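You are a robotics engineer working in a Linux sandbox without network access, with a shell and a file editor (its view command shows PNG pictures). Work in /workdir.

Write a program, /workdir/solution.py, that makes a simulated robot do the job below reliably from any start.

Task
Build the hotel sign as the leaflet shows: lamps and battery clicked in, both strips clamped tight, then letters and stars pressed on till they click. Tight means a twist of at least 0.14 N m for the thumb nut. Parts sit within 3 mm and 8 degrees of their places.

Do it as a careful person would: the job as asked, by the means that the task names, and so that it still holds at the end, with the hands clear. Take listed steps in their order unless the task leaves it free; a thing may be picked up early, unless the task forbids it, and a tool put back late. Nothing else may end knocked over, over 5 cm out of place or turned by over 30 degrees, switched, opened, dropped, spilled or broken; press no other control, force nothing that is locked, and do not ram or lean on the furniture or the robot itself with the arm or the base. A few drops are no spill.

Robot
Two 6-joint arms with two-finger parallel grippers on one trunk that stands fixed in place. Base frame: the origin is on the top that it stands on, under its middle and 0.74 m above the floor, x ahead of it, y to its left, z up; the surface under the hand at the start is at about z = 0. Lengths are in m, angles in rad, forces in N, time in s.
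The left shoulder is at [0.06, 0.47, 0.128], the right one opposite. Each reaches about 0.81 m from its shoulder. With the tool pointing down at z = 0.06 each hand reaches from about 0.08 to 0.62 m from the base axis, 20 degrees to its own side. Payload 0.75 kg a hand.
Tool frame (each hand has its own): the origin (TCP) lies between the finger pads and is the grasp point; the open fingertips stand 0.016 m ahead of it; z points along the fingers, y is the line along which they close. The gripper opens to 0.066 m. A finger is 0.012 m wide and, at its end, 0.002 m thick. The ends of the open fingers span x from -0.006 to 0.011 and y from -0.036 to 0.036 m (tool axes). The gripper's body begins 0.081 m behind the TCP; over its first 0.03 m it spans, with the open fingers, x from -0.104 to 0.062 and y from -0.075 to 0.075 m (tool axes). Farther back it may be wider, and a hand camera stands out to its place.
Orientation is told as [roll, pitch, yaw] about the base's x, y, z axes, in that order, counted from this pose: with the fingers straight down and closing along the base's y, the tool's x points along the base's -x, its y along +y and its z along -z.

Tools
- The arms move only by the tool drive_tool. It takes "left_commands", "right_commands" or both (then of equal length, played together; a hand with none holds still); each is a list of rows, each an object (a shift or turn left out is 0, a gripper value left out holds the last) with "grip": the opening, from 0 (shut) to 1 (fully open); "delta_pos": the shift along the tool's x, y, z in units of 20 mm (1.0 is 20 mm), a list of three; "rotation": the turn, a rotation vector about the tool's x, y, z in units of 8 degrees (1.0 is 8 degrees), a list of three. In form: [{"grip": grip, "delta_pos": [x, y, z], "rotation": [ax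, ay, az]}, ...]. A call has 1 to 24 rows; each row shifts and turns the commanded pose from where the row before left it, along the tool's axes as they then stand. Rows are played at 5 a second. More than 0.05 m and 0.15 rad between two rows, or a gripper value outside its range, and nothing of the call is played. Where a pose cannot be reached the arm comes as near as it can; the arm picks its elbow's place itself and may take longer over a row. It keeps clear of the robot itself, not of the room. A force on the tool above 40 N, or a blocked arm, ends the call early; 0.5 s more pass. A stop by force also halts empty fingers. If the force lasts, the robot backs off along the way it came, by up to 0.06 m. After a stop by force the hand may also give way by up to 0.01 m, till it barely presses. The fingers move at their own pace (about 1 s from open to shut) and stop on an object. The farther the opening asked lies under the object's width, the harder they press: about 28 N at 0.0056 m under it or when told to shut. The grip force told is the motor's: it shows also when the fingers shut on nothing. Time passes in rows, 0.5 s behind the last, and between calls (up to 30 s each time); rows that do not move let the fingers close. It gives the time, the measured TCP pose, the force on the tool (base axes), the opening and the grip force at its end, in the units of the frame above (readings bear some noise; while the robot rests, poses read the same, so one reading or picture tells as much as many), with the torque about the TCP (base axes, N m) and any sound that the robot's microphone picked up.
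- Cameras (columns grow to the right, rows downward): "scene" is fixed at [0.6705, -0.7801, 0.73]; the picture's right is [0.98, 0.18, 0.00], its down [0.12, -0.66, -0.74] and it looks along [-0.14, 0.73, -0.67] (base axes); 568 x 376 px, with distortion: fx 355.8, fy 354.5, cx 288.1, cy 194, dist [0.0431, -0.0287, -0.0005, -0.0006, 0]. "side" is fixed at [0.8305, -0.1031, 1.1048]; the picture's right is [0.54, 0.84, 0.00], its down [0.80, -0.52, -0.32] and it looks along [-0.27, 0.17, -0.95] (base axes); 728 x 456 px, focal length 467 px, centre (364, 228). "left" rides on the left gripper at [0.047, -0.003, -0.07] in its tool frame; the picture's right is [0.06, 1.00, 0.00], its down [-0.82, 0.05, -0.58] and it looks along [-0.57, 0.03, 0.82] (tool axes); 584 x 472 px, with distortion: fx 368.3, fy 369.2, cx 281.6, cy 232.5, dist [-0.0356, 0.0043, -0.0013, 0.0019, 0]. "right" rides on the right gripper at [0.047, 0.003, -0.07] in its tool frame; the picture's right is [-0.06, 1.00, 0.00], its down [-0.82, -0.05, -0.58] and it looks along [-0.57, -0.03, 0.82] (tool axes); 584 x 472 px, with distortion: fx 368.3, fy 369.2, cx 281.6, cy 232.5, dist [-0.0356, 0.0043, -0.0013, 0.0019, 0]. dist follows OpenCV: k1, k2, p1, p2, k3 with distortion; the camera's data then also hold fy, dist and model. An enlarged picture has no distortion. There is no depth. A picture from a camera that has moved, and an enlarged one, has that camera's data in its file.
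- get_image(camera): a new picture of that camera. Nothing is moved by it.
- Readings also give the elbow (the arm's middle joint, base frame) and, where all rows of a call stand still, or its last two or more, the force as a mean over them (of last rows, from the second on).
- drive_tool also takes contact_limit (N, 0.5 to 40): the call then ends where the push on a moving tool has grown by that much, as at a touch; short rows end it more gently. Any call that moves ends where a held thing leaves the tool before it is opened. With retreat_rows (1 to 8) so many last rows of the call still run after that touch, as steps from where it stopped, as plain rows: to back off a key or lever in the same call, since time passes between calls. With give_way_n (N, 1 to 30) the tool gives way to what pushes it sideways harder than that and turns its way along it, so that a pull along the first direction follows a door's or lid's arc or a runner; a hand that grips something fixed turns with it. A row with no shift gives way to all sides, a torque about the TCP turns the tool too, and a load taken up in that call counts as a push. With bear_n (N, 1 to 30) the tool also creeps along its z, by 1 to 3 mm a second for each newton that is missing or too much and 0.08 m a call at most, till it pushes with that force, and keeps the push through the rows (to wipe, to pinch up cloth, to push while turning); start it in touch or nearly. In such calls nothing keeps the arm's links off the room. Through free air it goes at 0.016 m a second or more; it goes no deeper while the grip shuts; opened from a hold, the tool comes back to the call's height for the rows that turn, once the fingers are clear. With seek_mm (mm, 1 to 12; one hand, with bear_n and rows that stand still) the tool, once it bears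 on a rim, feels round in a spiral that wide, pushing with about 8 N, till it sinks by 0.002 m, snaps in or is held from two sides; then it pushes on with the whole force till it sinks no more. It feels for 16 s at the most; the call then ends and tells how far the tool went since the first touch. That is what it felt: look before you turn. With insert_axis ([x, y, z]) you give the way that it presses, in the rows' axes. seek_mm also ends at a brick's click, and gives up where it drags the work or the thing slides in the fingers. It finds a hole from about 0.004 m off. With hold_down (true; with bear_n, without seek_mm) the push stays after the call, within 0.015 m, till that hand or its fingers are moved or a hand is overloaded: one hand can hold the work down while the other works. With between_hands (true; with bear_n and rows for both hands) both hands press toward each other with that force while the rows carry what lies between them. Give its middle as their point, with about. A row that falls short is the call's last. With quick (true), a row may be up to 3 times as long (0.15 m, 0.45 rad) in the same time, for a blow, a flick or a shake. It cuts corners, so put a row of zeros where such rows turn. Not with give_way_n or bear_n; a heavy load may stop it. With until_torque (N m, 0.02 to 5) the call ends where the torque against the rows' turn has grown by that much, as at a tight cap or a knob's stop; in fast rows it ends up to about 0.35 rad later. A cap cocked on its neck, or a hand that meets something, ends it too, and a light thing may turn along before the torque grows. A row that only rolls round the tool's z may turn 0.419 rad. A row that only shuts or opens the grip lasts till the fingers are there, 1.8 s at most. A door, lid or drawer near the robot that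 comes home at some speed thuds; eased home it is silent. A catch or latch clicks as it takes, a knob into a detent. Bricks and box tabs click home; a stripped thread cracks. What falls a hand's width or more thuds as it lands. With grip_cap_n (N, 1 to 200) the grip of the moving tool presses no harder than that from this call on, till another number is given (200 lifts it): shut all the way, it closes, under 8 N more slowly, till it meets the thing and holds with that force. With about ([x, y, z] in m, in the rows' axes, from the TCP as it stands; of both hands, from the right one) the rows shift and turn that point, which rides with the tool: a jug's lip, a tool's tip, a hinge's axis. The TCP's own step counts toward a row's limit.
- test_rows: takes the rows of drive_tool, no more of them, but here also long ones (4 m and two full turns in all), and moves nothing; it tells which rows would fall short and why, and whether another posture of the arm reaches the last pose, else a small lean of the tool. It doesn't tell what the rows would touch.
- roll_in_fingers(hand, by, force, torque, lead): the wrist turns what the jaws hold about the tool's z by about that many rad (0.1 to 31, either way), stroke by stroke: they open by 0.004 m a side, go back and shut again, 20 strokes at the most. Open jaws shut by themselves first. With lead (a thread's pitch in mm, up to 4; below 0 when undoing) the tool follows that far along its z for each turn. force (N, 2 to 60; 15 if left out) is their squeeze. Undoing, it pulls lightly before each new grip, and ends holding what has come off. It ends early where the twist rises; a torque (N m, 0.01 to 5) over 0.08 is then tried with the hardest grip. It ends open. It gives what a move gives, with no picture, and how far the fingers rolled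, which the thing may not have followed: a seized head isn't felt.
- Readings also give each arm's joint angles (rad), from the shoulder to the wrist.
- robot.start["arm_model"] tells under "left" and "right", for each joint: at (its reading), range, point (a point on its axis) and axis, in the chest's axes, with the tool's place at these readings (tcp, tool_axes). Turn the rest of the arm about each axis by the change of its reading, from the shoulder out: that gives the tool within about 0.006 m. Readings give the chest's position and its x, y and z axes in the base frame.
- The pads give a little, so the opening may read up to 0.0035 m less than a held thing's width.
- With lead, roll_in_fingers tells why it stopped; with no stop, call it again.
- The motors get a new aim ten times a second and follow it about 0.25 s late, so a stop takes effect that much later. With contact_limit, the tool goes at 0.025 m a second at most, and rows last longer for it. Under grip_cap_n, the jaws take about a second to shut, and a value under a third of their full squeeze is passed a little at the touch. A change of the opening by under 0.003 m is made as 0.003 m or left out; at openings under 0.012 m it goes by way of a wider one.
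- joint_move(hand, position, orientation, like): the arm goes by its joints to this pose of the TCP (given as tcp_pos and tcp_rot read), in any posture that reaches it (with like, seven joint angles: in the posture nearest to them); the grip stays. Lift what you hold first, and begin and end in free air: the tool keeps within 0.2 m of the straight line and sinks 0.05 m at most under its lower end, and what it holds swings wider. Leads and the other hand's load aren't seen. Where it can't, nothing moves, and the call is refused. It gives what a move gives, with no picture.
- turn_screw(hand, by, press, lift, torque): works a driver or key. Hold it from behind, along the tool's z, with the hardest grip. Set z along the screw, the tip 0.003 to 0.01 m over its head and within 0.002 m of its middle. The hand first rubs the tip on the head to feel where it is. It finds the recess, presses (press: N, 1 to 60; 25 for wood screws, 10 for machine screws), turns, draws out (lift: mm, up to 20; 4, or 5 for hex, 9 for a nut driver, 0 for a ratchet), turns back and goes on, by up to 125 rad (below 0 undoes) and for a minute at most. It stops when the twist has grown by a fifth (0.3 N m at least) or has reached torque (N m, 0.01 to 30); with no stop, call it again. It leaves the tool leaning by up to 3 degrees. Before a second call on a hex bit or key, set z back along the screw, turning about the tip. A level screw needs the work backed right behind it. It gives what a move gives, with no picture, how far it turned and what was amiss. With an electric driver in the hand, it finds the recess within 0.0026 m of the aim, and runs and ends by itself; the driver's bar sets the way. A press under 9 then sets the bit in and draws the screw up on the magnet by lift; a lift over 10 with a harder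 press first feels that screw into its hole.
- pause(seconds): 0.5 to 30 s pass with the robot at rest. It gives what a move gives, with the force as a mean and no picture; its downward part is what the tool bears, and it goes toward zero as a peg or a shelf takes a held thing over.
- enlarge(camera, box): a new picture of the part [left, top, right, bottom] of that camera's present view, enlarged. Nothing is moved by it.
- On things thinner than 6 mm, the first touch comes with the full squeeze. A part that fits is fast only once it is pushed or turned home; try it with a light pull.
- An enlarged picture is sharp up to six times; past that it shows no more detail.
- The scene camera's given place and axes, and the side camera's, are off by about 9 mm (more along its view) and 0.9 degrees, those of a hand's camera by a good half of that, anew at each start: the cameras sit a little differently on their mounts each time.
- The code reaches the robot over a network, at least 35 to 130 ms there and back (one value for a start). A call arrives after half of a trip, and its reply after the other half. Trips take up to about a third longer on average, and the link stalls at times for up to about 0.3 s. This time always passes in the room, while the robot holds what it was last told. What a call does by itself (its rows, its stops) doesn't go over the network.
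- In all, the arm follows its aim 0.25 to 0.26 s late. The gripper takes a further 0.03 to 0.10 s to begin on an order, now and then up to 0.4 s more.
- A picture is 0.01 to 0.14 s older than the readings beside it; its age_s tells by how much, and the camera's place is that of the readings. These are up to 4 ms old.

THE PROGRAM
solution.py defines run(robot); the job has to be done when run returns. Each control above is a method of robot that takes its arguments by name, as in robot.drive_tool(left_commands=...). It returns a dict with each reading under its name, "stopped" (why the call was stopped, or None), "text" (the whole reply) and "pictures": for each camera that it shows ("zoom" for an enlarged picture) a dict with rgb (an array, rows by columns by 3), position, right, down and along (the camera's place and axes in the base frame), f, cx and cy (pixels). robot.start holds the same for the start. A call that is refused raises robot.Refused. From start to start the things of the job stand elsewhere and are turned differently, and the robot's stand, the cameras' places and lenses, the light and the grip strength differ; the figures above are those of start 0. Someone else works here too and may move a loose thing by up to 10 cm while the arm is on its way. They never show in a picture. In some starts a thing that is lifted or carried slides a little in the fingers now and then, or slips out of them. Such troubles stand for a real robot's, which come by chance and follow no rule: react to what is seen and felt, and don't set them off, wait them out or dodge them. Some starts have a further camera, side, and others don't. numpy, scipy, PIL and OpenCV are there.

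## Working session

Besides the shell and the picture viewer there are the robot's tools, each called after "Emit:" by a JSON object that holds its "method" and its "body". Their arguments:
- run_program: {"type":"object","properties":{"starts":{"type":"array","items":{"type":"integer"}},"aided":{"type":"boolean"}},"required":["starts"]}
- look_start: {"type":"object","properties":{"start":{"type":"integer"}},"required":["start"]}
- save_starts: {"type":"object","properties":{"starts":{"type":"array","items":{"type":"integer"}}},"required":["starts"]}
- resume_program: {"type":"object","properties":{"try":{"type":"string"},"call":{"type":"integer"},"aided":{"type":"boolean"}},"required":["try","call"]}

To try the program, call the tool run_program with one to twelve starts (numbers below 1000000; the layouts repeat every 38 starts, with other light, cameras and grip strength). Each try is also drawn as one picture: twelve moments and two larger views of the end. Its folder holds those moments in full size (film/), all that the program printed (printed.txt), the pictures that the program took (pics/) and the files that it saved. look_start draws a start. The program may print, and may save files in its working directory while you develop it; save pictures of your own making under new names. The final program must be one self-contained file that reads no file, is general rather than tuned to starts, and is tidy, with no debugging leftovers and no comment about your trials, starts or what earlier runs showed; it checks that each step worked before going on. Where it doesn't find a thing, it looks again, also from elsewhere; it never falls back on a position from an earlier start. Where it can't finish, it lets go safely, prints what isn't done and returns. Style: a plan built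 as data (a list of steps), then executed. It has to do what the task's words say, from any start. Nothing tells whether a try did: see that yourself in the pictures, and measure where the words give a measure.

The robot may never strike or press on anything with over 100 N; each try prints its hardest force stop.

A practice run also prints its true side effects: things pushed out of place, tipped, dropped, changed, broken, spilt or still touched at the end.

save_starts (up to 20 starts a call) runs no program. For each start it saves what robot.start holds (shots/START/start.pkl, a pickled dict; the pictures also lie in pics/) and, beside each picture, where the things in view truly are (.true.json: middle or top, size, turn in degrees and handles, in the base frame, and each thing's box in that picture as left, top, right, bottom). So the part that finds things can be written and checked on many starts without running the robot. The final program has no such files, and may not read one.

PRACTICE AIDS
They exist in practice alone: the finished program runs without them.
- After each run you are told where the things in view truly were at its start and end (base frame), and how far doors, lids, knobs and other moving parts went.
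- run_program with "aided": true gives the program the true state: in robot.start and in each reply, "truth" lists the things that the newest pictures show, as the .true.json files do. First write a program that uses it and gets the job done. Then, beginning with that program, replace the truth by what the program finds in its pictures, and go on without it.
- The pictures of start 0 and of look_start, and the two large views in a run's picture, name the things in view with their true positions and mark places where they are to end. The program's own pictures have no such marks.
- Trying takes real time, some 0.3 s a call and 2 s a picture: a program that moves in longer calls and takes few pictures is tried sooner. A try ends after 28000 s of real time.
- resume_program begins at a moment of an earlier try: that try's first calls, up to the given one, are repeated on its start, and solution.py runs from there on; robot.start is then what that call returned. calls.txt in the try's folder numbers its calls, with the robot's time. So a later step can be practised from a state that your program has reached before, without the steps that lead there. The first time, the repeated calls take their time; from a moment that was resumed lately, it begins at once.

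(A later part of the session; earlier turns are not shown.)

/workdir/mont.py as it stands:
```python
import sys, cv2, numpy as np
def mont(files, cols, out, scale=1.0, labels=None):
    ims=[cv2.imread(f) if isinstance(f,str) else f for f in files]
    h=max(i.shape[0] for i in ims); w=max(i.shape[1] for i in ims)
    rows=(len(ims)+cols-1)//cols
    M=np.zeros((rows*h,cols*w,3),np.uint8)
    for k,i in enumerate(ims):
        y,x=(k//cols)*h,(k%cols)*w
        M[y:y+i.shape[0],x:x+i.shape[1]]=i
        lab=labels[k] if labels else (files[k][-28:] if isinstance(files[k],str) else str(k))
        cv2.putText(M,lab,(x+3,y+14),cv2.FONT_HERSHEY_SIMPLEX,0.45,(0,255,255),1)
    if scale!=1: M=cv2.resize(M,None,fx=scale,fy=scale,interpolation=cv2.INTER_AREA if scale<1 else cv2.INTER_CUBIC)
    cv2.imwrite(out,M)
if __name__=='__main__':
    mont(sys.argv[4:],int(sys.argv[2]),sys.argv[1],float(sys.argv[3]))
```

```bash
cd /workdir; cut -c1-150 runs/040_start90/calls.txt | sed -n 440,680p
```

```text
440 467.4 s drive_tool
441 467.6 s get_image
442 469.9 s joint_move
443 470.0 s get_image
444 471.3 s drive_tool
445 471.4 s get_image
446 472.6 s drive_tool
447 473.6 s drive_tool
448 474.8 s drive_tool
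449 476.2 s drive_tool
450 476.4 s get_image
451 481.9 s drive_tool
452 484.6 s drive_tool
453 485.4 s joint_move
454 485.5 s get_image
455 487.2 s drive_tool
456 487.3 s get_image
457 488.5 s drive_tool
458 488.6 s get_image
459 490.0 s drive_tool
460 490.1 s get_image
461 491.7 s drive_tool
462 491.8 s get_image
463 493.2 s drive_tool
464 493.3 s get_image
465 494.7 s drive_tool
466 495.5 s drive_tool
467 496.7 s drive_tool
468 496.8 s get_image
469 500.0 s joint_move
470 504.2 s drive_tool
471 505.1 s joint_move
472 505.1 s get_image
473 512.8 s drive_tool
474 513.6 s joint_move
475 515.4 s joint_move
476 515.5 s get_image
477 517.8 s joint_move
478 519.3 s joint_move
479 519.4 s get_image
480 525.0 s drive_tool
481 526.4 s drive_tool
482 527.2 s joint_move
483 527.3 s get_image
484 534.8 s drive_tool
485 535.6 s joint_move
486 537.4 s joint_move
487 537.5 s get_image
488 539.8 s joint_move
489 541.4 s joint_move
490 541.4 s get_image
491 547.1 s drive_tool
492 548.5 s drive_tool
493 549.4 s joint_move
494 549.5 s get_image
495 556.5 s drive_tool
496 557.3 s joint_move
497 559.1 s joint_move
498 559.2 s get_image
499 561.5 s joint_move
500 563.0 s joint_move
501 563.1 s get_image
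502 568.6 s drive_tool
503 570.2 s drive_tool
504 571.0 s joint_move
505 571.1 s get_image
506 578.3 s drive_tool
507 579.1 s joint_move
508 580.9 s joint_move
509 581.0 s get_image
510 583.3 s joint_move
511 584.8 s joint_move
512 584.9 s get_image
513 590.5 s drive_tool
514 591.9 s drive_tool
515 592.7 s joint_move
516 592.8 s get_image
517 600.0 s drive_tool
518 600.9 s joint_move
519 602.6 s joint_move
520 602.7 s get_image
521 605.0 s joint_move
522 606.5 s joint_move
523 606.6 s get_image
524 612.3 s drive_tool
525 613.7 s drive_tool
526 614.5 s joint_move
527 614.6 s get_image
528 622.3 s drive_tool
529 623.1 s joint_move
530 624.9 s joint_move
531 625.0 s get_image
532 627.3 s joint_move
533 628.8 s joint_move
534 628.9 s get_image
535 634.5 s drive_tool
536 635.9 s drive_tool
537 636.7 s joint_move
538 636.8 s get_image
539 643.9 s drive_tool
540 644.7 s joint_move
541 646.5 s joint_move
542 646.6 s get_image
543 648.9 s joint_move
544 650.4 s joint_move
545 650.5 s get_image
546 656.1 s drive_tool
547 657.5 s drive_tool
548 658.3 s joint_move
549 658.4 s get_image
550 661.8 s get_image
551 663.6 s drive_tool
552 663.7 s get_image
553 665.3 s drive_tool
554 665.4 s get_image
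555 666.9 s drive_tool
556 672.3 s drive_tool
557 677.5 s drive_tool
558 678.5 s drive_tool
559 683.9 s drive_tool
560 689.1 s drive_tool
561 689.2 s get_image
562 690.8 s drive_tool
563 690.9 s get_image
564 692.4 s drive_tool
565 699.4 s drive_tool
566 704.6 s drive_tool
567 705.6 s drive_tool
568 711.0 s drive_tool
569 716.2 s drive_tool
570 716.3 s get_image
571 717.9 s drive_tool
572 717.9 s get_image
573 719.5 s drive_tool
574 725.7 s drive_tool
575 730.9 s drive_tool
576 731.9 s drive_tool
577 737.3 s drive_tool
578 742.5 s drive_tool
579 742.6 s get_image
580 744.2 s drive_tool
581 749.6 s drive_tool
582 754.8 s drive_tool
583 755.8 s drive_tool
584 761.2 s drive_tool
585 766.4 s drive_tool
586 766.5 s get_image
587 768.0 s drive_tool
588 768.1 s get_image
589 769.6 s drive_tool
590 775.0 s drive_tool
591 780.2 s drive_tool
592 781.2 s drive_tool
593 786.6 s drive_tool
594 791.8 s drive_tool
595 791.9 s get_image
596 793.5 s drive_tool
597 798.9 s drive_tool
598 804.1 s drive_tool
599 805.1 s drive_tool
600 810.5 s drive_tool
601 815.8 s drive_tool
602 815.9 s get_image
603 817.4 s drive_tool
604 817.5 s get_image
605 819.0 s drive_tool
606 824.4 s drive_tool
607 827.6 s drive_tool
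608 829.0 s drive_tool
609 830.2 s drive_tool
610 831.2 s drive_tool
611 832.5 s drive_tool
612 834.9 s joint_move
613 837.3 s joint_move
614 837.4 s get_image
615 838.5 s drive_tool
616 838.5 s get_image
617 839.8 s drive_tool
618 840.8 s drive_tool
619 842.0 s drive_tool
620 843.4 s drive_tool
621 843.5 s get_image
622 845.2 s joint_move
623 845.3 s get_image
624 847.0 s drive_tool
625 847.1 s get_image
626 848.3 s drive_tool
627 848.5 s get_image
628 850.0 s drive_tool
629 850.1 s get_image
630 851.5 s drive_tool
631 851.6 s get_image
632 853.2 s drive_tool
633 853.3 s get_image
634 854.6 s drive_tool
635 854.6 s get_image
636 857.0 s drive_tool
637 858.2 s drive_tool
638 859.5 s drive_tool
639 859.5 s get_image
640 862.2 s joint_move
641 862.3 s get_image
642 862.9 s get_image
643 864.4 s drive_tool
644 864.5 s get_image
645 866.1 s drive_tool
646 866.2 s get_image
647 867.8 s drive_tool
648 867.9 s get_image
649 869.5 s drive_tool
650 876.6 s drive_tool
651 881.8 s drive_tool
652 882.8 s drive_tool
653 888.2 s drive_tool
654 893.4 s drive_tool
655 893.5 s get_image
656 895.1 s drive_tool
657 895.2 s get_image
658 896.9 s drive_tool
659 903.5 s drive_tool
660 908.8 s drive_tool
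661 909.8 s drive_tool
662 915.2 s drive_tool
663 920.4 s drive_tool
664 920.5 s get_image
665 922.1 s drive_tool
666 922.2 s get_image
667 923.8 s drive_tool
668 924.0 s get_image
669 925.7 s drive_tool
670 931.9 s drive_tool
671 937.1 s drive_tool
672 938.1 s drive_tool
673 943.6 s drive_tool
674 948.8 s drive_tool
675 948.9 s get_image
676 950.5 s drive_tool
677 950.6 s get_image
678 952.3 s drive_tool
679 952.4 s get_image
680 954.1 s drive_tool
```

```bash
cd /workdir; ls runs/040_start90/pics | grep png | awk -F_ '$1>=225 && $1<=275' | tr '\n' ' '; cat tmp/m.py; ls runs/040_start90; cat runs/040_start90/pics/$(ls runs/040_start90/pics | grep json | sed -n 200p)
```

```text
226_left.png 228_left.png 232_left.png 234_left.png 236_left.png 238_left.png 248_left.png 250_left.png 255_left.png 258_left.png 260_left.png 262_left.png 264_left.png 266_left.png 268_left.png import cv2,glob,numpy as np,sys
from mont import mont
fs=[glob.glob('runs/%s/v%03d_*.jpg'%(sys.argv[1],int(n)))[0] for n in sys.argv[2:]]
mont(fs,3 if len(fs)!=4 else 2,'tmp/o.png',1.0,[f.split('/')[-1] for f in fs])
calls.txt
film
film.png
pics
printed.txt
solution.py
{"position": [0.3472, 0.0957, 0.142], "right": [-0.1074, 0.9934, -0.0422], "down": [0.8326, 0.113, 0.5421], "along": [0.5433, 0.0231, -0.8392], "f": 368.3, "cx": 281.6, "cy": 232.5, "fy": 369.2, "dist": [-0.0356, 0.0043, -0.0013, 0.0019, 0], "model": "radial", "age_s": 0.05}
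```

```bash
cd /workdir; ls runs/040_start90/pics | grep png | awk -F_ '$1>=455 && $1<=560' | tr '\n' ' '; export PYTHONPATH=$PYTHONPATH:.:tmp; python3 - <<'E'
from mont import mont
import glob
ns=[468,472,476,479,483,494,505,516,527,538,549,550]
fs=[glob.glob('runs/040_start90/pics/%03d_*.png'%n) for n in ns]
print(fs)
fs=[f[0] for f in fs if f]
mont(fs,4,'tmp/o.png',0.8,[f.split('/')[-1] for f in fs])
E
```

```text
455_right.png 460_right.png 462_right.png 464_right.png 466_right.png 468_right.png 470_right.png 472_right.png 474_right.png 476_right.png 480_right.png 482_right.png 484_right.png 490_right.png 494_right.png 496_right.png 498_right.png 500_right.png 502_right.png 504_right.png 508_right.png 513_left.png 517_right.png 520_left.png 525_left.png 529_right.png 532_left.png 536_left.png 541_right.png 544_left.png 548_left.png 552_right.png 555_left.png 560_left.png [['runs/040_start90/pics/468_right.png'], ['runs/040_start90/pics/472_right.png'], ['runs/040_start90/pics/476_right.png'], [], [], ['runs/040_start90/pics/494_right.png'], [], [], [], [], [], []]
```

View /workdir/tmp/o.png

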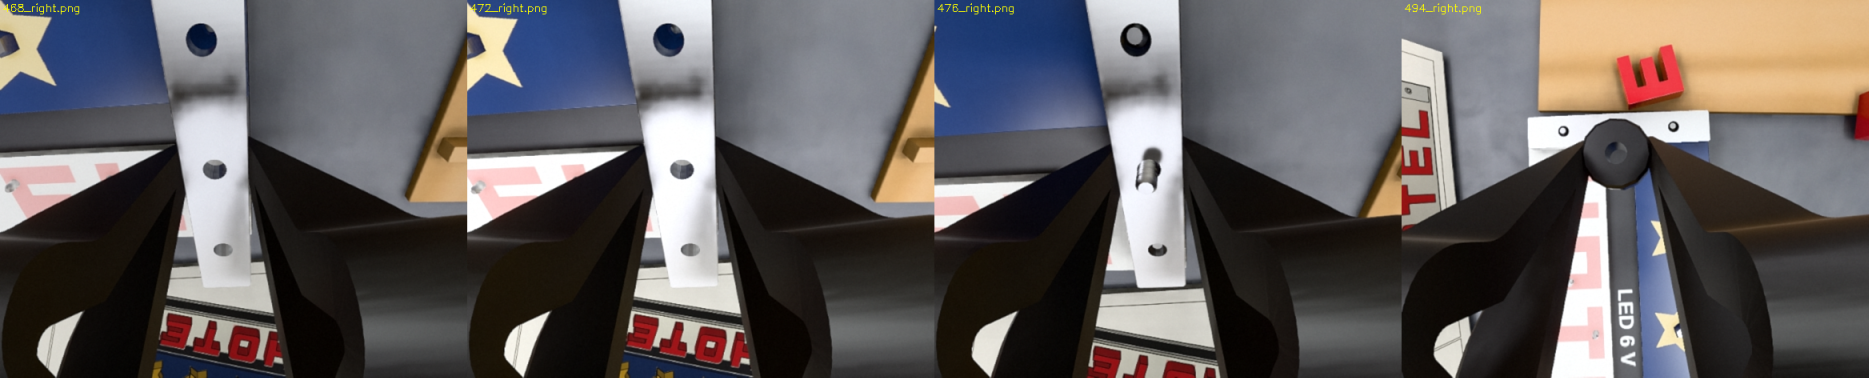

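```bash
cd /workdir; ls runs/040_start90/pics | grep png | awk -F_ '$1>=500 && $1<=640' | tr '\n' ' '; export PYTHONPATH=$PYTHONPATH:.:tmp; python3 - <<'E'
from mont import mont
import glob
fs=sorted(glob.glob('runs/040_start90/pics/*.png'))
fs=[f for f in fs if 508<=int(f.split('/')[-1].split('_')[0])<=612]
fs=[f for f in fs if 'left' in f][:12]+[f for f in fs if 'right' in f][:4]
mont(fs,4,'tmp/o.png',0.8,[f.split('/')[-1] for f in fs])
E
```

```text
500_right.png 502_right.png 504_right.png 508_right.png 513_left.png 517_right.png 520_left.png 525_left.png 529_right.png 532_left.png 536_left.png 541_right.png 544_left.png 548_left.png 552_right.png 555_left.png 560_left.png 564_right.png 567_left.png 571_left.png 576_right.png 579_left.png 583_left.png 587_right.png 590_left.png 595_left.png 596_left.png 598_left.png 600_left.png 607_left.png 610_left.png 617_left.png 619_left.png 627_left.png 634_left.png 636_left.png 
```

View /workdir/tmp/o.png

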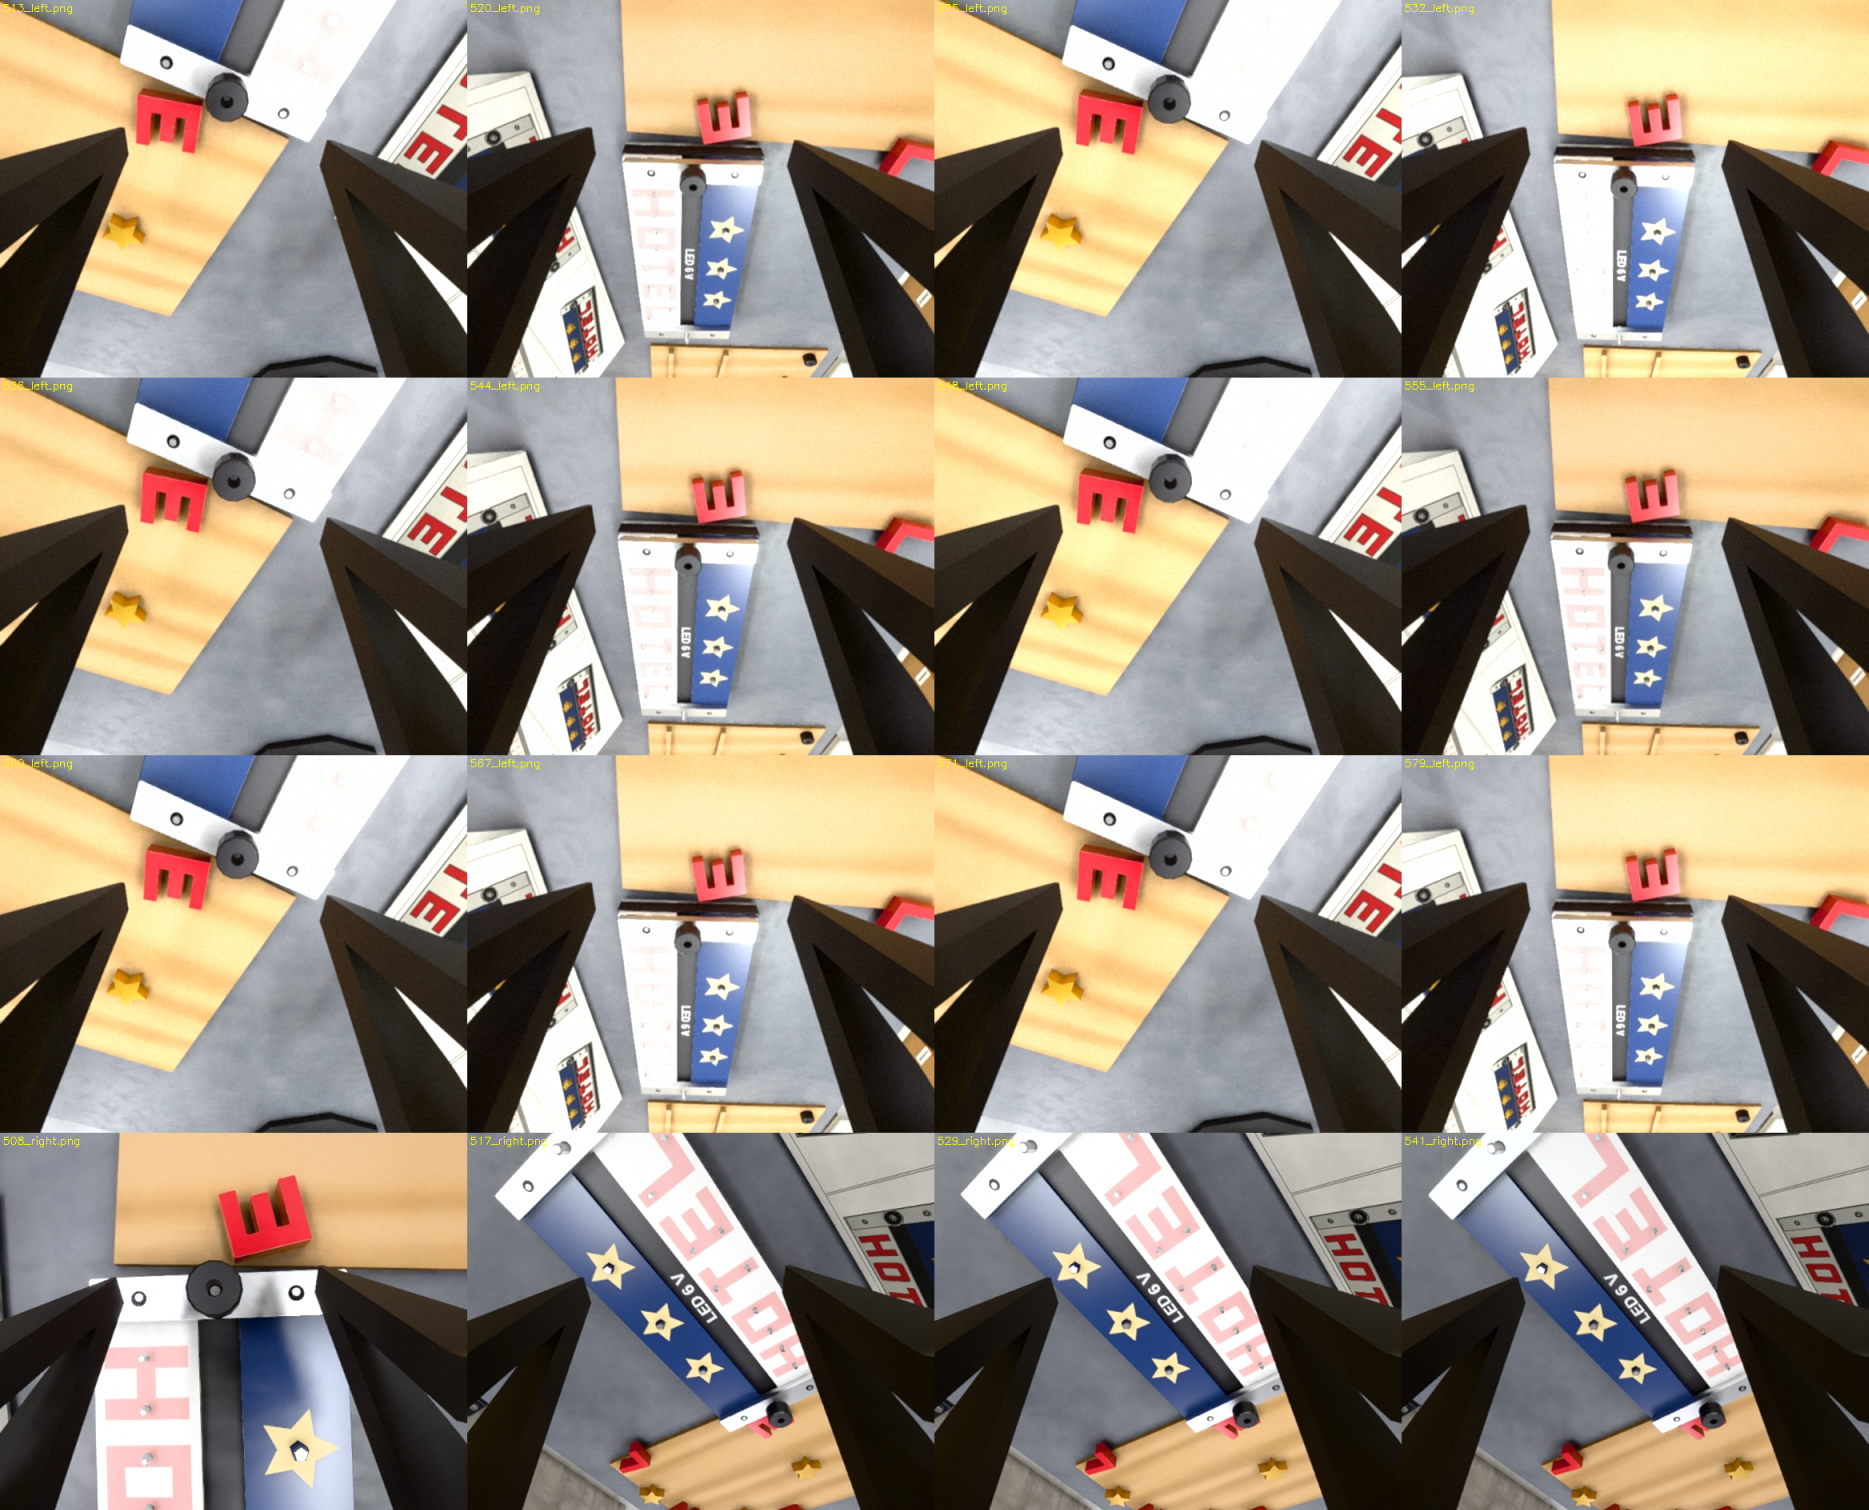

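```bash
cd /workdir; cat src/c_view.py; grep -n "def spindle" -A32 src/h_plan.py; grep -n "def build" -B2 -A25 src/f_world.py
```

```text
# ---------------------------------------------------------------- pictures

PLAY = np.diag([0.4 * MM, 0.4 * MM, 0.16 * DEG]) ** 2


class Fit:
    """A pose found in a picture, its covariance, the share of the thing's edges that were in
    view, and the share of these that were found (support). Evidence also grows with their number."""

    def __init__(self, pose, cov, support=0.0, share=0.0, edges=0.0):
        self.pose, self.cov, self.support, self.share, self.edges = pose, cov, support, share, edges
        self.evidence = edges * (support - 0.35)


class View:
    """A picture without distortion, its camera's frame, and a mask of what may be used."""

    def __init__(self, picture, camera=None):
        rgb = np.ascontiguousarray(picture["rgb"])
        self.f = np.array([picture["f"], picture.get("fy", picture["f"])])
        self.c = np.array([picture["cx"], picture["cy"]])
        self.size = np.array(rgb.shape[1::-1])
        self.free = np.ones(rgb.shape[:2], np.uint8)
        if np.any(picture.get("dist", 0)):
            K = np.array([[self.f[0], 0, self.c[0]], [0, self.f[1], self.c[1]], [0, 0, 1]])
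            maps = cv2.initUndistortRectifyMap(K, np.array(picture["dist"], float), None, K,
                                               tuple(self.size), cv2.CV_32FC1)
            rgb = cv2.remap(rgb, *maps, cv2.INTER_CUBIC, borderMode=cv2.BORDER_REPLICATE)
            self.free = cv2.remap(self.free, *maps, cv2.INTER_NEAREST)
        self.free = cv2.erode(self.free, np.ones((5, 5)), borderValue=0)
        self.rgb = cv2.GaussianBlur(rgb.astype(np.float32), (0, 0), 0.7)
        self.camera, self.plans, self.seeming = self.told(picture) if camera is None else camera, {}, []

    @staticmethod
    def told(picture):
        u, _, v = np.linalg.svd(np.c_[picture["right"], picture["down"], picture["along"]])
        return frame(u @ v, picture["position"])

    def pixels(self, P, T=np.eye(4)):
        C = apply(inv(self.camera) @ T, P)
        return C[..., :2] / np.maximum(C[..., 2:], 0.004) * self.f + self.c

    def plan(self, z, area, cell):
        if (z, cell) not in self.plans:
            self.plans[z, cell] = Plan(self, flat(0, 0, z), area, cell)
        return self.plans[z, cell]

    def looks_down_on(self, point):
        return unit(point - self.camera[:3, 3])[2] < -0.55

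    def sample(self, uv, image=None):
        image = self.rgb if image is None else image
        uv = np.asarray(uv, np.float32)
        out = cv2.remap(image, uv.reshape(len(uv), -1, 2), None, cv2.INTER_LINEAR, borderMode=cv2.BORDER_REPLICATE)
        return out.reshape(uv.shape[:-1] + image.shape[2:])

    def hide(self, hull):
        cv2.fillConvexPoly(self.free, np.round(hull).astype(np.int32), 0)
        cv2.polylines(self.free, [np.round(hull).astype(np.int32)], True, 0, 7)

    def usable(self, uv):
        ij = np.clip(np.round(uv).astype(int), 0, self.size - 1)
        return self.free[ij[..., 1], ij[..., 0]] > 0

    def edges(self, shape, T):
        """The edge points of a shape at pose T that show: group, pixel, inward normal,
        expected colour change, weight, and how a change of pose moves each along its normal."""
        M = inv(self.camera) @ T
        index, colour, weight = shape.seen_from(inv(M)[:3, 3])
        C = apply(M, shape.point[index])
        uv = self.pixels(shape.point[index], T)
        keep = (C[:, 2] > 0.02) & self.usable(uv)
        index, colour, weight, C, uv = index[keep], colour[keep], weight[keep], C[keep], uv[keep]
        P = shape.point[index]
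        plane = unit(np.cross(C, shape.along[index] @ M[:3, :3].T))
        outward = np.where(shape.printed[index, None], 0, shape.face[index]) + shape.other[index]
        plane *= -np.sign((plane * (outward @ M[:3, :3].T)).sum(1, keepdims=True) + 1e-12)
        normal = unit(plane[:, :2] / self.f)
        slope = normal * self.f
        pull = np.c_[slope, -(slope * C[:, :2]).sum(1) / C[:, 2]] / C[:, 2:] @ M[:3, :3]
        return shape.group[index], uv, normal, colour, weight, np.c_[pull, np.cross(P, pull)]

    def response(self, uv, normal, colour, reach):
        """Strength of the expected edge at whole pixels up to reach along each normal."""
        steps = np.arange(-reach - 1, reach + 2)[None, :, None] * normal[:, None] + uv[:, None]
        aside = normal[:, None, ::-1] * [1, -1]
        profile = sum(self.sample(steps + k * aside) for k in (-1.2, 0, 1.2)) / 3
        change = (profile[:, 2:] - profile[:, :-2]) / 2
        signed = (change * colour[:, None]).sum(2)
        strength = np.where(colour.any(1)[:, None], signed, 0.75 * np.linalg.norm(change, axis=2))
        return np.maximum(strength, 0) * self.usable(steps[:, 1:-1])

    def match(self, uv, normal, colour, reach):
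        """Distance along each normal to the likeliest edge, and how clear that edge is (0 to 1)."""
        r = self.response(uv, normal, colour, math.ceil(reach) + 1)
        left, mid, right = r[:, :-2], r[:, 1:-1], r[:, 2:]
        where = np.arange(mid.shape[1]) - mid.shape[1] // 2
        where = where + np.clip(0.5 * (right - left) / np.maximum(2 * mid - left - right, 1e-6), -0.5, 0.5)
        merit = (mid >= left) * (mid >= right) * np.sqrt(mid) * np.exp(-0.9 * (where / reach) ** 2)
        best = (np.arange(len(r)), merit.argmax(1))
        return where[best], np.clip((mid[best] - 1.5) / 6, 0, 1) * (merit[best] > 0)

    def fit(self, shape, T, cov, reaches=(6, 4, 3, 2, 2), mean=None):
        """Refine the pose T of a shape by its edges; mean and cov tell what is known beforehand."""
        mean = T if mean is None else mean
        prior, play = np.linalg.inv(block_diag(cov, PLAY, PLAY)), np.zeros(6)
        for reach in reaches:
            group, uv, normal, colour, weight, J = self.edges(shape, T)
            if len(uv) < 12:
                return Fit(T, cov)
            J = np.hstack([J] + [J[:, [0, 1, 5]] * (group == k)[:, None] for k in (-1, 1)])
            gap, clear = self.match(uv + normal * (J[:, 6:] @ play)[:, None], normal, colour, reach)
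            away, d = np.r_[offset(mean, T), play], np.zeros(12)
            for width in np.geomspace(reach, max(0.3 * reach, 0.6), 4):
                w = weight * clear / (1 + ((gap - J @ d) / width) ** 2) ** 2
                info = J.T @ (J * w[:, None]) + prior
                d = np.linalg.solve(info, J.T @ (w * gap) - prior @ away)
            T, play = T @ nudge(d[:6]), play + d[6:]
            found = clear * np.exp(-0.5 * (gap - J @ d) ** 2)
        whole = shape.seen_from(apply(inv(T), self.camera[:3, 3]))[2].sum()
        edges = weight.sum()
        return Fit(T, np.linalg.inv(info)[:6, :6], weight @ found / edges, edges / max(whole, 1), edges)

    def slide(self, shape, T, cov, tries=3000, keep=1):
        """The poses among many drawn from cov whose edges agree best with the picture."""
        _, uv, normal, colour, weight, J = self.edges(shape, T)
        if len(uv) < 12:
            return [T]
        pick = np.linspace(0, len(uv) - 1, min(len(uv), 400)).astype(int)
        uv, normal, colour, weight, J = uv[pick], normal[pick], colour[pick], weight[pick], J[pick]
        root = np.linalg.cholesky(cov)
        moves = (J @ root).astype(np.float32)
        scale = float(np.median(np.linalg.norm(moves, axis=1)))
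        reach = int(np.clip(3.5 * scale, 6, 70))
        table = np.minimum(self.response(uv, normal, colour, reach), 14) * weight[:, None]
        table = np.pad(table, ((0, 0), (1, 1))).astype(np.float32)
        rows, chance = np.arange(len(uv)) * table.shape[1], np.random.default_rng(1)
        pool, size = np.zeros((1, 6), np.float32), 1.2
        while True:
            blur = max(0.8, 0.22 * size * scale)
            soft = cv2.GaussianBlur(table, (2 * int(3 * blur) + 1, 1), blur) * math.sqrt(blur)
            drawn = pool[chance.integers(len(pool), size=tries)] + size * chance.standard_normal((tries, 6), np.float32)
            drawn = np.vstack([pool, drawn])
            cells = np.clip(np.rint(drawn @ moves.T).astype(np.int32) + reach + 1, 0, 2 * reach + 2)
            score = soft.ravel()[cells + rows].mean(1) - 0.01 * (drawn ** 2).sum(1)
            order, chosen = np.argsort(-score)[:300], []
            for k in order:
                if all(np.abs(moves @ (drawn[k] - c)).max() > 2 * blur + 1 for c in chosen):
                    chosen.append(drawn[k])
                    if len(chosen) == 8:
                        break
            pool, size, tries = np.array(chosen), size * 0.4, 1500
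            if blur <= 0.8:
                return [T @ nudge(root @ c) for c in pool[:keep]]

    def track(self, shape, T, cov, keep=3):
        """The best fit of a shape that is known to lie within cov of the pose T."""
        fits = [self.fit(shape, start, cov, (4, 3, 2, 2), T) for start in self.slide(shape, T, cov, keep=keep)]
        fits.append(self.fit(shape, T, cov))
        prior, most = np.linalg.inv(cov), max(1, *(fit.edges for fit in fits))

        def merit(fit):
            away = offset(T, fit.pose)
            return fit.evidence / most - 0.003 * away @ prior @ away

        if shape.high[0] > 0.1:
            best = max(fits, key=merit).pose
            fits += [self.fit(shape, best @ flat(x * MM, 0), cov, (3, 2, 2), T) for x in (-3, 3)]
        return max(fits, key=merit)


class Plan:
    """A picture as seen square onto a plane, for finding outlines that lie in or near that plane."""

    LEVELS, PAD = 5, 60

    def __init__(self, view, plane, area, cell):
        coarse = stack(*every(np.arange(area[0], area[1], 0.01), np.arange(area[2], area[3], 0.01)), 0.0)
        seen = coarse[view.usable(view.pixels(coarse, plane))]
        self.plane, self.cell, self.maps, self.empty = plane, cell, {}, len(seen) < 20
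        if not self.empty:
            self.corner = seen.min(0) - (0.01, 0.01, 0)
            xs, ys = (np.arange(self.corner[k], seen[:, k].max() + 0.01, cell) for k in (0, 1))
            uv = view.pixels(stack(xs[None], ys[:, None], 0.0), plane)
            seen = view.usable(uv)
            size = np.median(np.linalg.norm(np.diff(uv, axis=0), axis=2)[seen[1:]])
            image = view.sample(uv, cv2.GaussianBlur(view.rgb, (0, 0), 0.35 * size))
            inner = cv2.erode(seen.astype(np.float32), np.ones((3, 3)))[..., None]
            self.slopes = [cv2.Sobel(image, cv2.CV_32F, 1 - k, k, scale=0.125) * inner for k in (0, 1)]

    def strengths(self, colour):
        """How clear an edge is near each cell, for 24 directions of its inward normal."""
        if colour not in self.maps:
            self.maps[colour] = []
            if any(colour):
                gx, gy = (cv2.transform(g, np.float32([colour])) for g in self.slopes)
            else:
                xx, xy, yy = (0.56 * (self.slopes[i] * self.slopes[j]).sum(2) for i, j in ((0, 0), (0, 1), (1, 1)))
            for angle in np.arange(24) * TURN / 24:
                c, s = math.cos(angle), math.sin(angle)
                if any(colour):
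                    across, along = c * gx + s * gy, np.abs(c * gy - s * gx)
                else:
                    square = c * c * xx + 2 * c * s * xy + s * s * yy
                    across, along = np.sqrt(np.abs(square)), np.sqrt(np.abs(xx + yy - square))
                clear = np.sqrt(np.clip((across - 1.2 * along - 2) / 20, 0, 1))
                clear = cv2.convertScaleAbs(clear + cv2.dilate(clear, np.ones((3, 3))), alpha=self.LEVELS / 2)
                self.maps[colour].append(np.pad(clear, self.PAD))
        return self.maps[colour]

    def search(self, shape, height, yaws, count, points, lie=np.eye(3)):
        """Scores and poses of the best places for a shape, turned by lie, whose level at this height is the plane."""
        if self.empty:
            return []
        P, face, other = shape.point @ lie.T, shape.face @ lie.T, shape.other @ lie.T
        across = np.cross(shape.along @ lie.T, UP)
        across *= -np.sign((across * (other + face * ~shape.printed[:, None])).sum(1, keepdims=True))
        shows = (face[:, 2] > 0.1) ^ ((other[:, 2] > 0.1) & ~shape.printed)
        total = np.cumsum(shape.weight * shows * np.linalg.norm(across, axis=1))
        index = np.searchsorted(total, (np.arange(points) + 0.5) / points * total[-1])
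        size, whole = self.slopes[0].shape[:2], points * self.LEVELS
        self.maps = {colour: self.strengths(colour) for colour in set(map(tuple, shape.colour[index]))}
        maps = [self.maps[tuple(colour)] for colour in shape.colour[index]]
        middle = np.r_[(P.min(0) + P.max(0))[:2] / 2, height]
        best, turned = np.zeros(size, np.min_scalar_type(whole)), np.zeros(size, np.float32)
        for yaw in yaws:
            cells = np.rint((P[index] - middle) @ rz(yaw).T / self.cell).astype(int)
            inward = across[index] @ rz(yaw).T
            sectors = np.rint(np.arctan2(inward[:, 1], inward[:, 0]) / TURN * 24).astype(int) % 24
            score = np.zeros_like(best)
            for (j, i, _), sector, strength in zip(cells.clip(-self.PAD, self.PAD) + self.PAD, sectors, maps):
                score += strength[sector][i:i + size[0], j:j + size[1]]
            turned[score > best] = yaw
            best = np.maximum(best, score)
        best = cv2.GaussianBlur(best.astype(np.float32), (3, 3), 0.4) / whole
        peaks = np.argwhere(best >= np.maximum(cv2.dilate(best, np.ones((9, 9))), 0.1))
        peaks = sorted(map(tuple, peaks), key=lambda k: -best[k])[:count]
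        corner, body = self.plane @ frame(p=self.corner), frame(lie, -middle)
        return [(best[i, j], corner @ flat(j * self.cell, i * self.cell, 0, float(turned[i, j])) @ body)
                for i, j in peaks]
339:    def spindle(self, hand, seat, relief):
340-        """Joint angles that turn the upright tool about a nut, as far as it is free to, and their cost."""
341-        q = np.tile(hand.ik(frame(DOWN, seat[:3, 3] + UP * (TIP[2] + NUT_GRIP))), (len(SPIN), 1))
342-        q[:, 5] = SPIN
343-        cost = relief.cost(hand, hand.fk(q), 34 * MM)
344-        run = longest_run(np.isfinite(cost))
345-        if run.stop - run.start < 8 or norm(hand.fk(q[0])[:2, 3] - seat[:2, 3]) > MM:
346-            return q[:0], np.inf
347-        return q[run], 2 * cost[run].mean() + 2 * (1 - len(cost[run]) / len(SPIN))
348-
349-    # the case
350-
351-    def case_grips(self):
352-        strips = [(x, seat[1, 3] / MM, RIM + 0.5, 90, 50, 0) for kind, seat in self.world.built
353-                  if kind in STRIPS for x in (-95, -45, 0, 45, 95)]
354-        return strips or CASE_GRIPS
355-
356-    def crowding(self, relief, xy, yaw):
357-        """How close the case comes to other things at these places: 0 with room round it, 40 and more touching."""
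358-        P = apply(flat(xy[..., 0], xy[..., 1], 0, yaw), OUTLINE)
359-        gap = relief.from_leaflet(P).min(-1)
360-        hits = [(relief.height(P, margin) > MM).any(-1) | (gap < 0.012 + MARGINS[margin] * MM) for margin in (1, 3, 5)]
361-        outside = (P[..., 0].min(-1) < 0.26) | (xy[..., 0] > 0.62) | (np.abs(P[..., 1]).max(-1) > 0.4)
362-        return 40 * hits[0] + 6 * (hits[1] | outside) + 0.5 * hits[2]
363-
364-    def labour(self, jobs, xy, yaw):
365-        """How hard it is to set these parts in with the case at each of these places."""
366-        places, tight = self.spots(0.027, self.case)
367-        shared = np.min([sum(self.ease[hand].grip(places, way * DEG) for hand in self.hands)
368-                         for way in range(0, 180, 15)], 0) + tight
369-        cases = flat(xy[..., 0], xy[..., 1], 0, yaw)
370-        relay = RELAY + 1 + sum(ease.grip(xy) for ease in self.ease.values())
371-        for k in np.argsort(shared)[:200:3]:
134-        return [t for t in self.things if t.kind == kind]
135-
136:    def build(self, built):
137-        """Note which parts are on the case, each with its seat."""
138-        self.built, shape = built, case_shape()
139-        for kind, seat in built:
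140-            shape.add(SHAPES[kind], seat, round(seat[1, 3] / MM / ROW) * (kind not in ("lamp", "battery")))
141-            for part, x in BORNE.get(kind, ()):
142-                for pin in np.add(SOCKETS[part], (x, seat[1, 3] / MM)):
143-                    shape.solid(ring(*pin, 4 if part == "star" else 2.5), RIM + STRIP + 7)
144-        self.of("case")[0].shape = shape.done()
145-
146-    def mark_tray(self):
147-        """The board that the strips lie on has rails."""
148-        for board in self.of("board"):
149-            for strip in self.of("star strip"):
150-                x, y, _ = apply(inv(board.pose), strip.pose[:3, 3])
151-                if abs(x) < 0.15 and abs(y) < 0.125 and board.shape is not TRAY:
152-                    board.shape, board.pose = TRAY, board.pose @ flat(0, 0, 0, math.pi * (y > 0))
153-
154-    def within(self, P):
155-        """Whether points lie in the working area, which ends with the boards. Other things may lie beyond."""
156-        middles = [t.pose[1, 3] for t in self.of("board")] + [-0.25, 0.25]
157-        return (P[..., 0] > 0.24) & (P[..., 1] > min(middles) - 0.08) & (P[..., 1] < max(middles) + 0.12)
158-
159-    def relief(self, *without):
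160-        things = [t for t in self.things if t not in without]
161-        key = tuple((t.shape, t.pose.round(3).tobytes()) for t in things)
```

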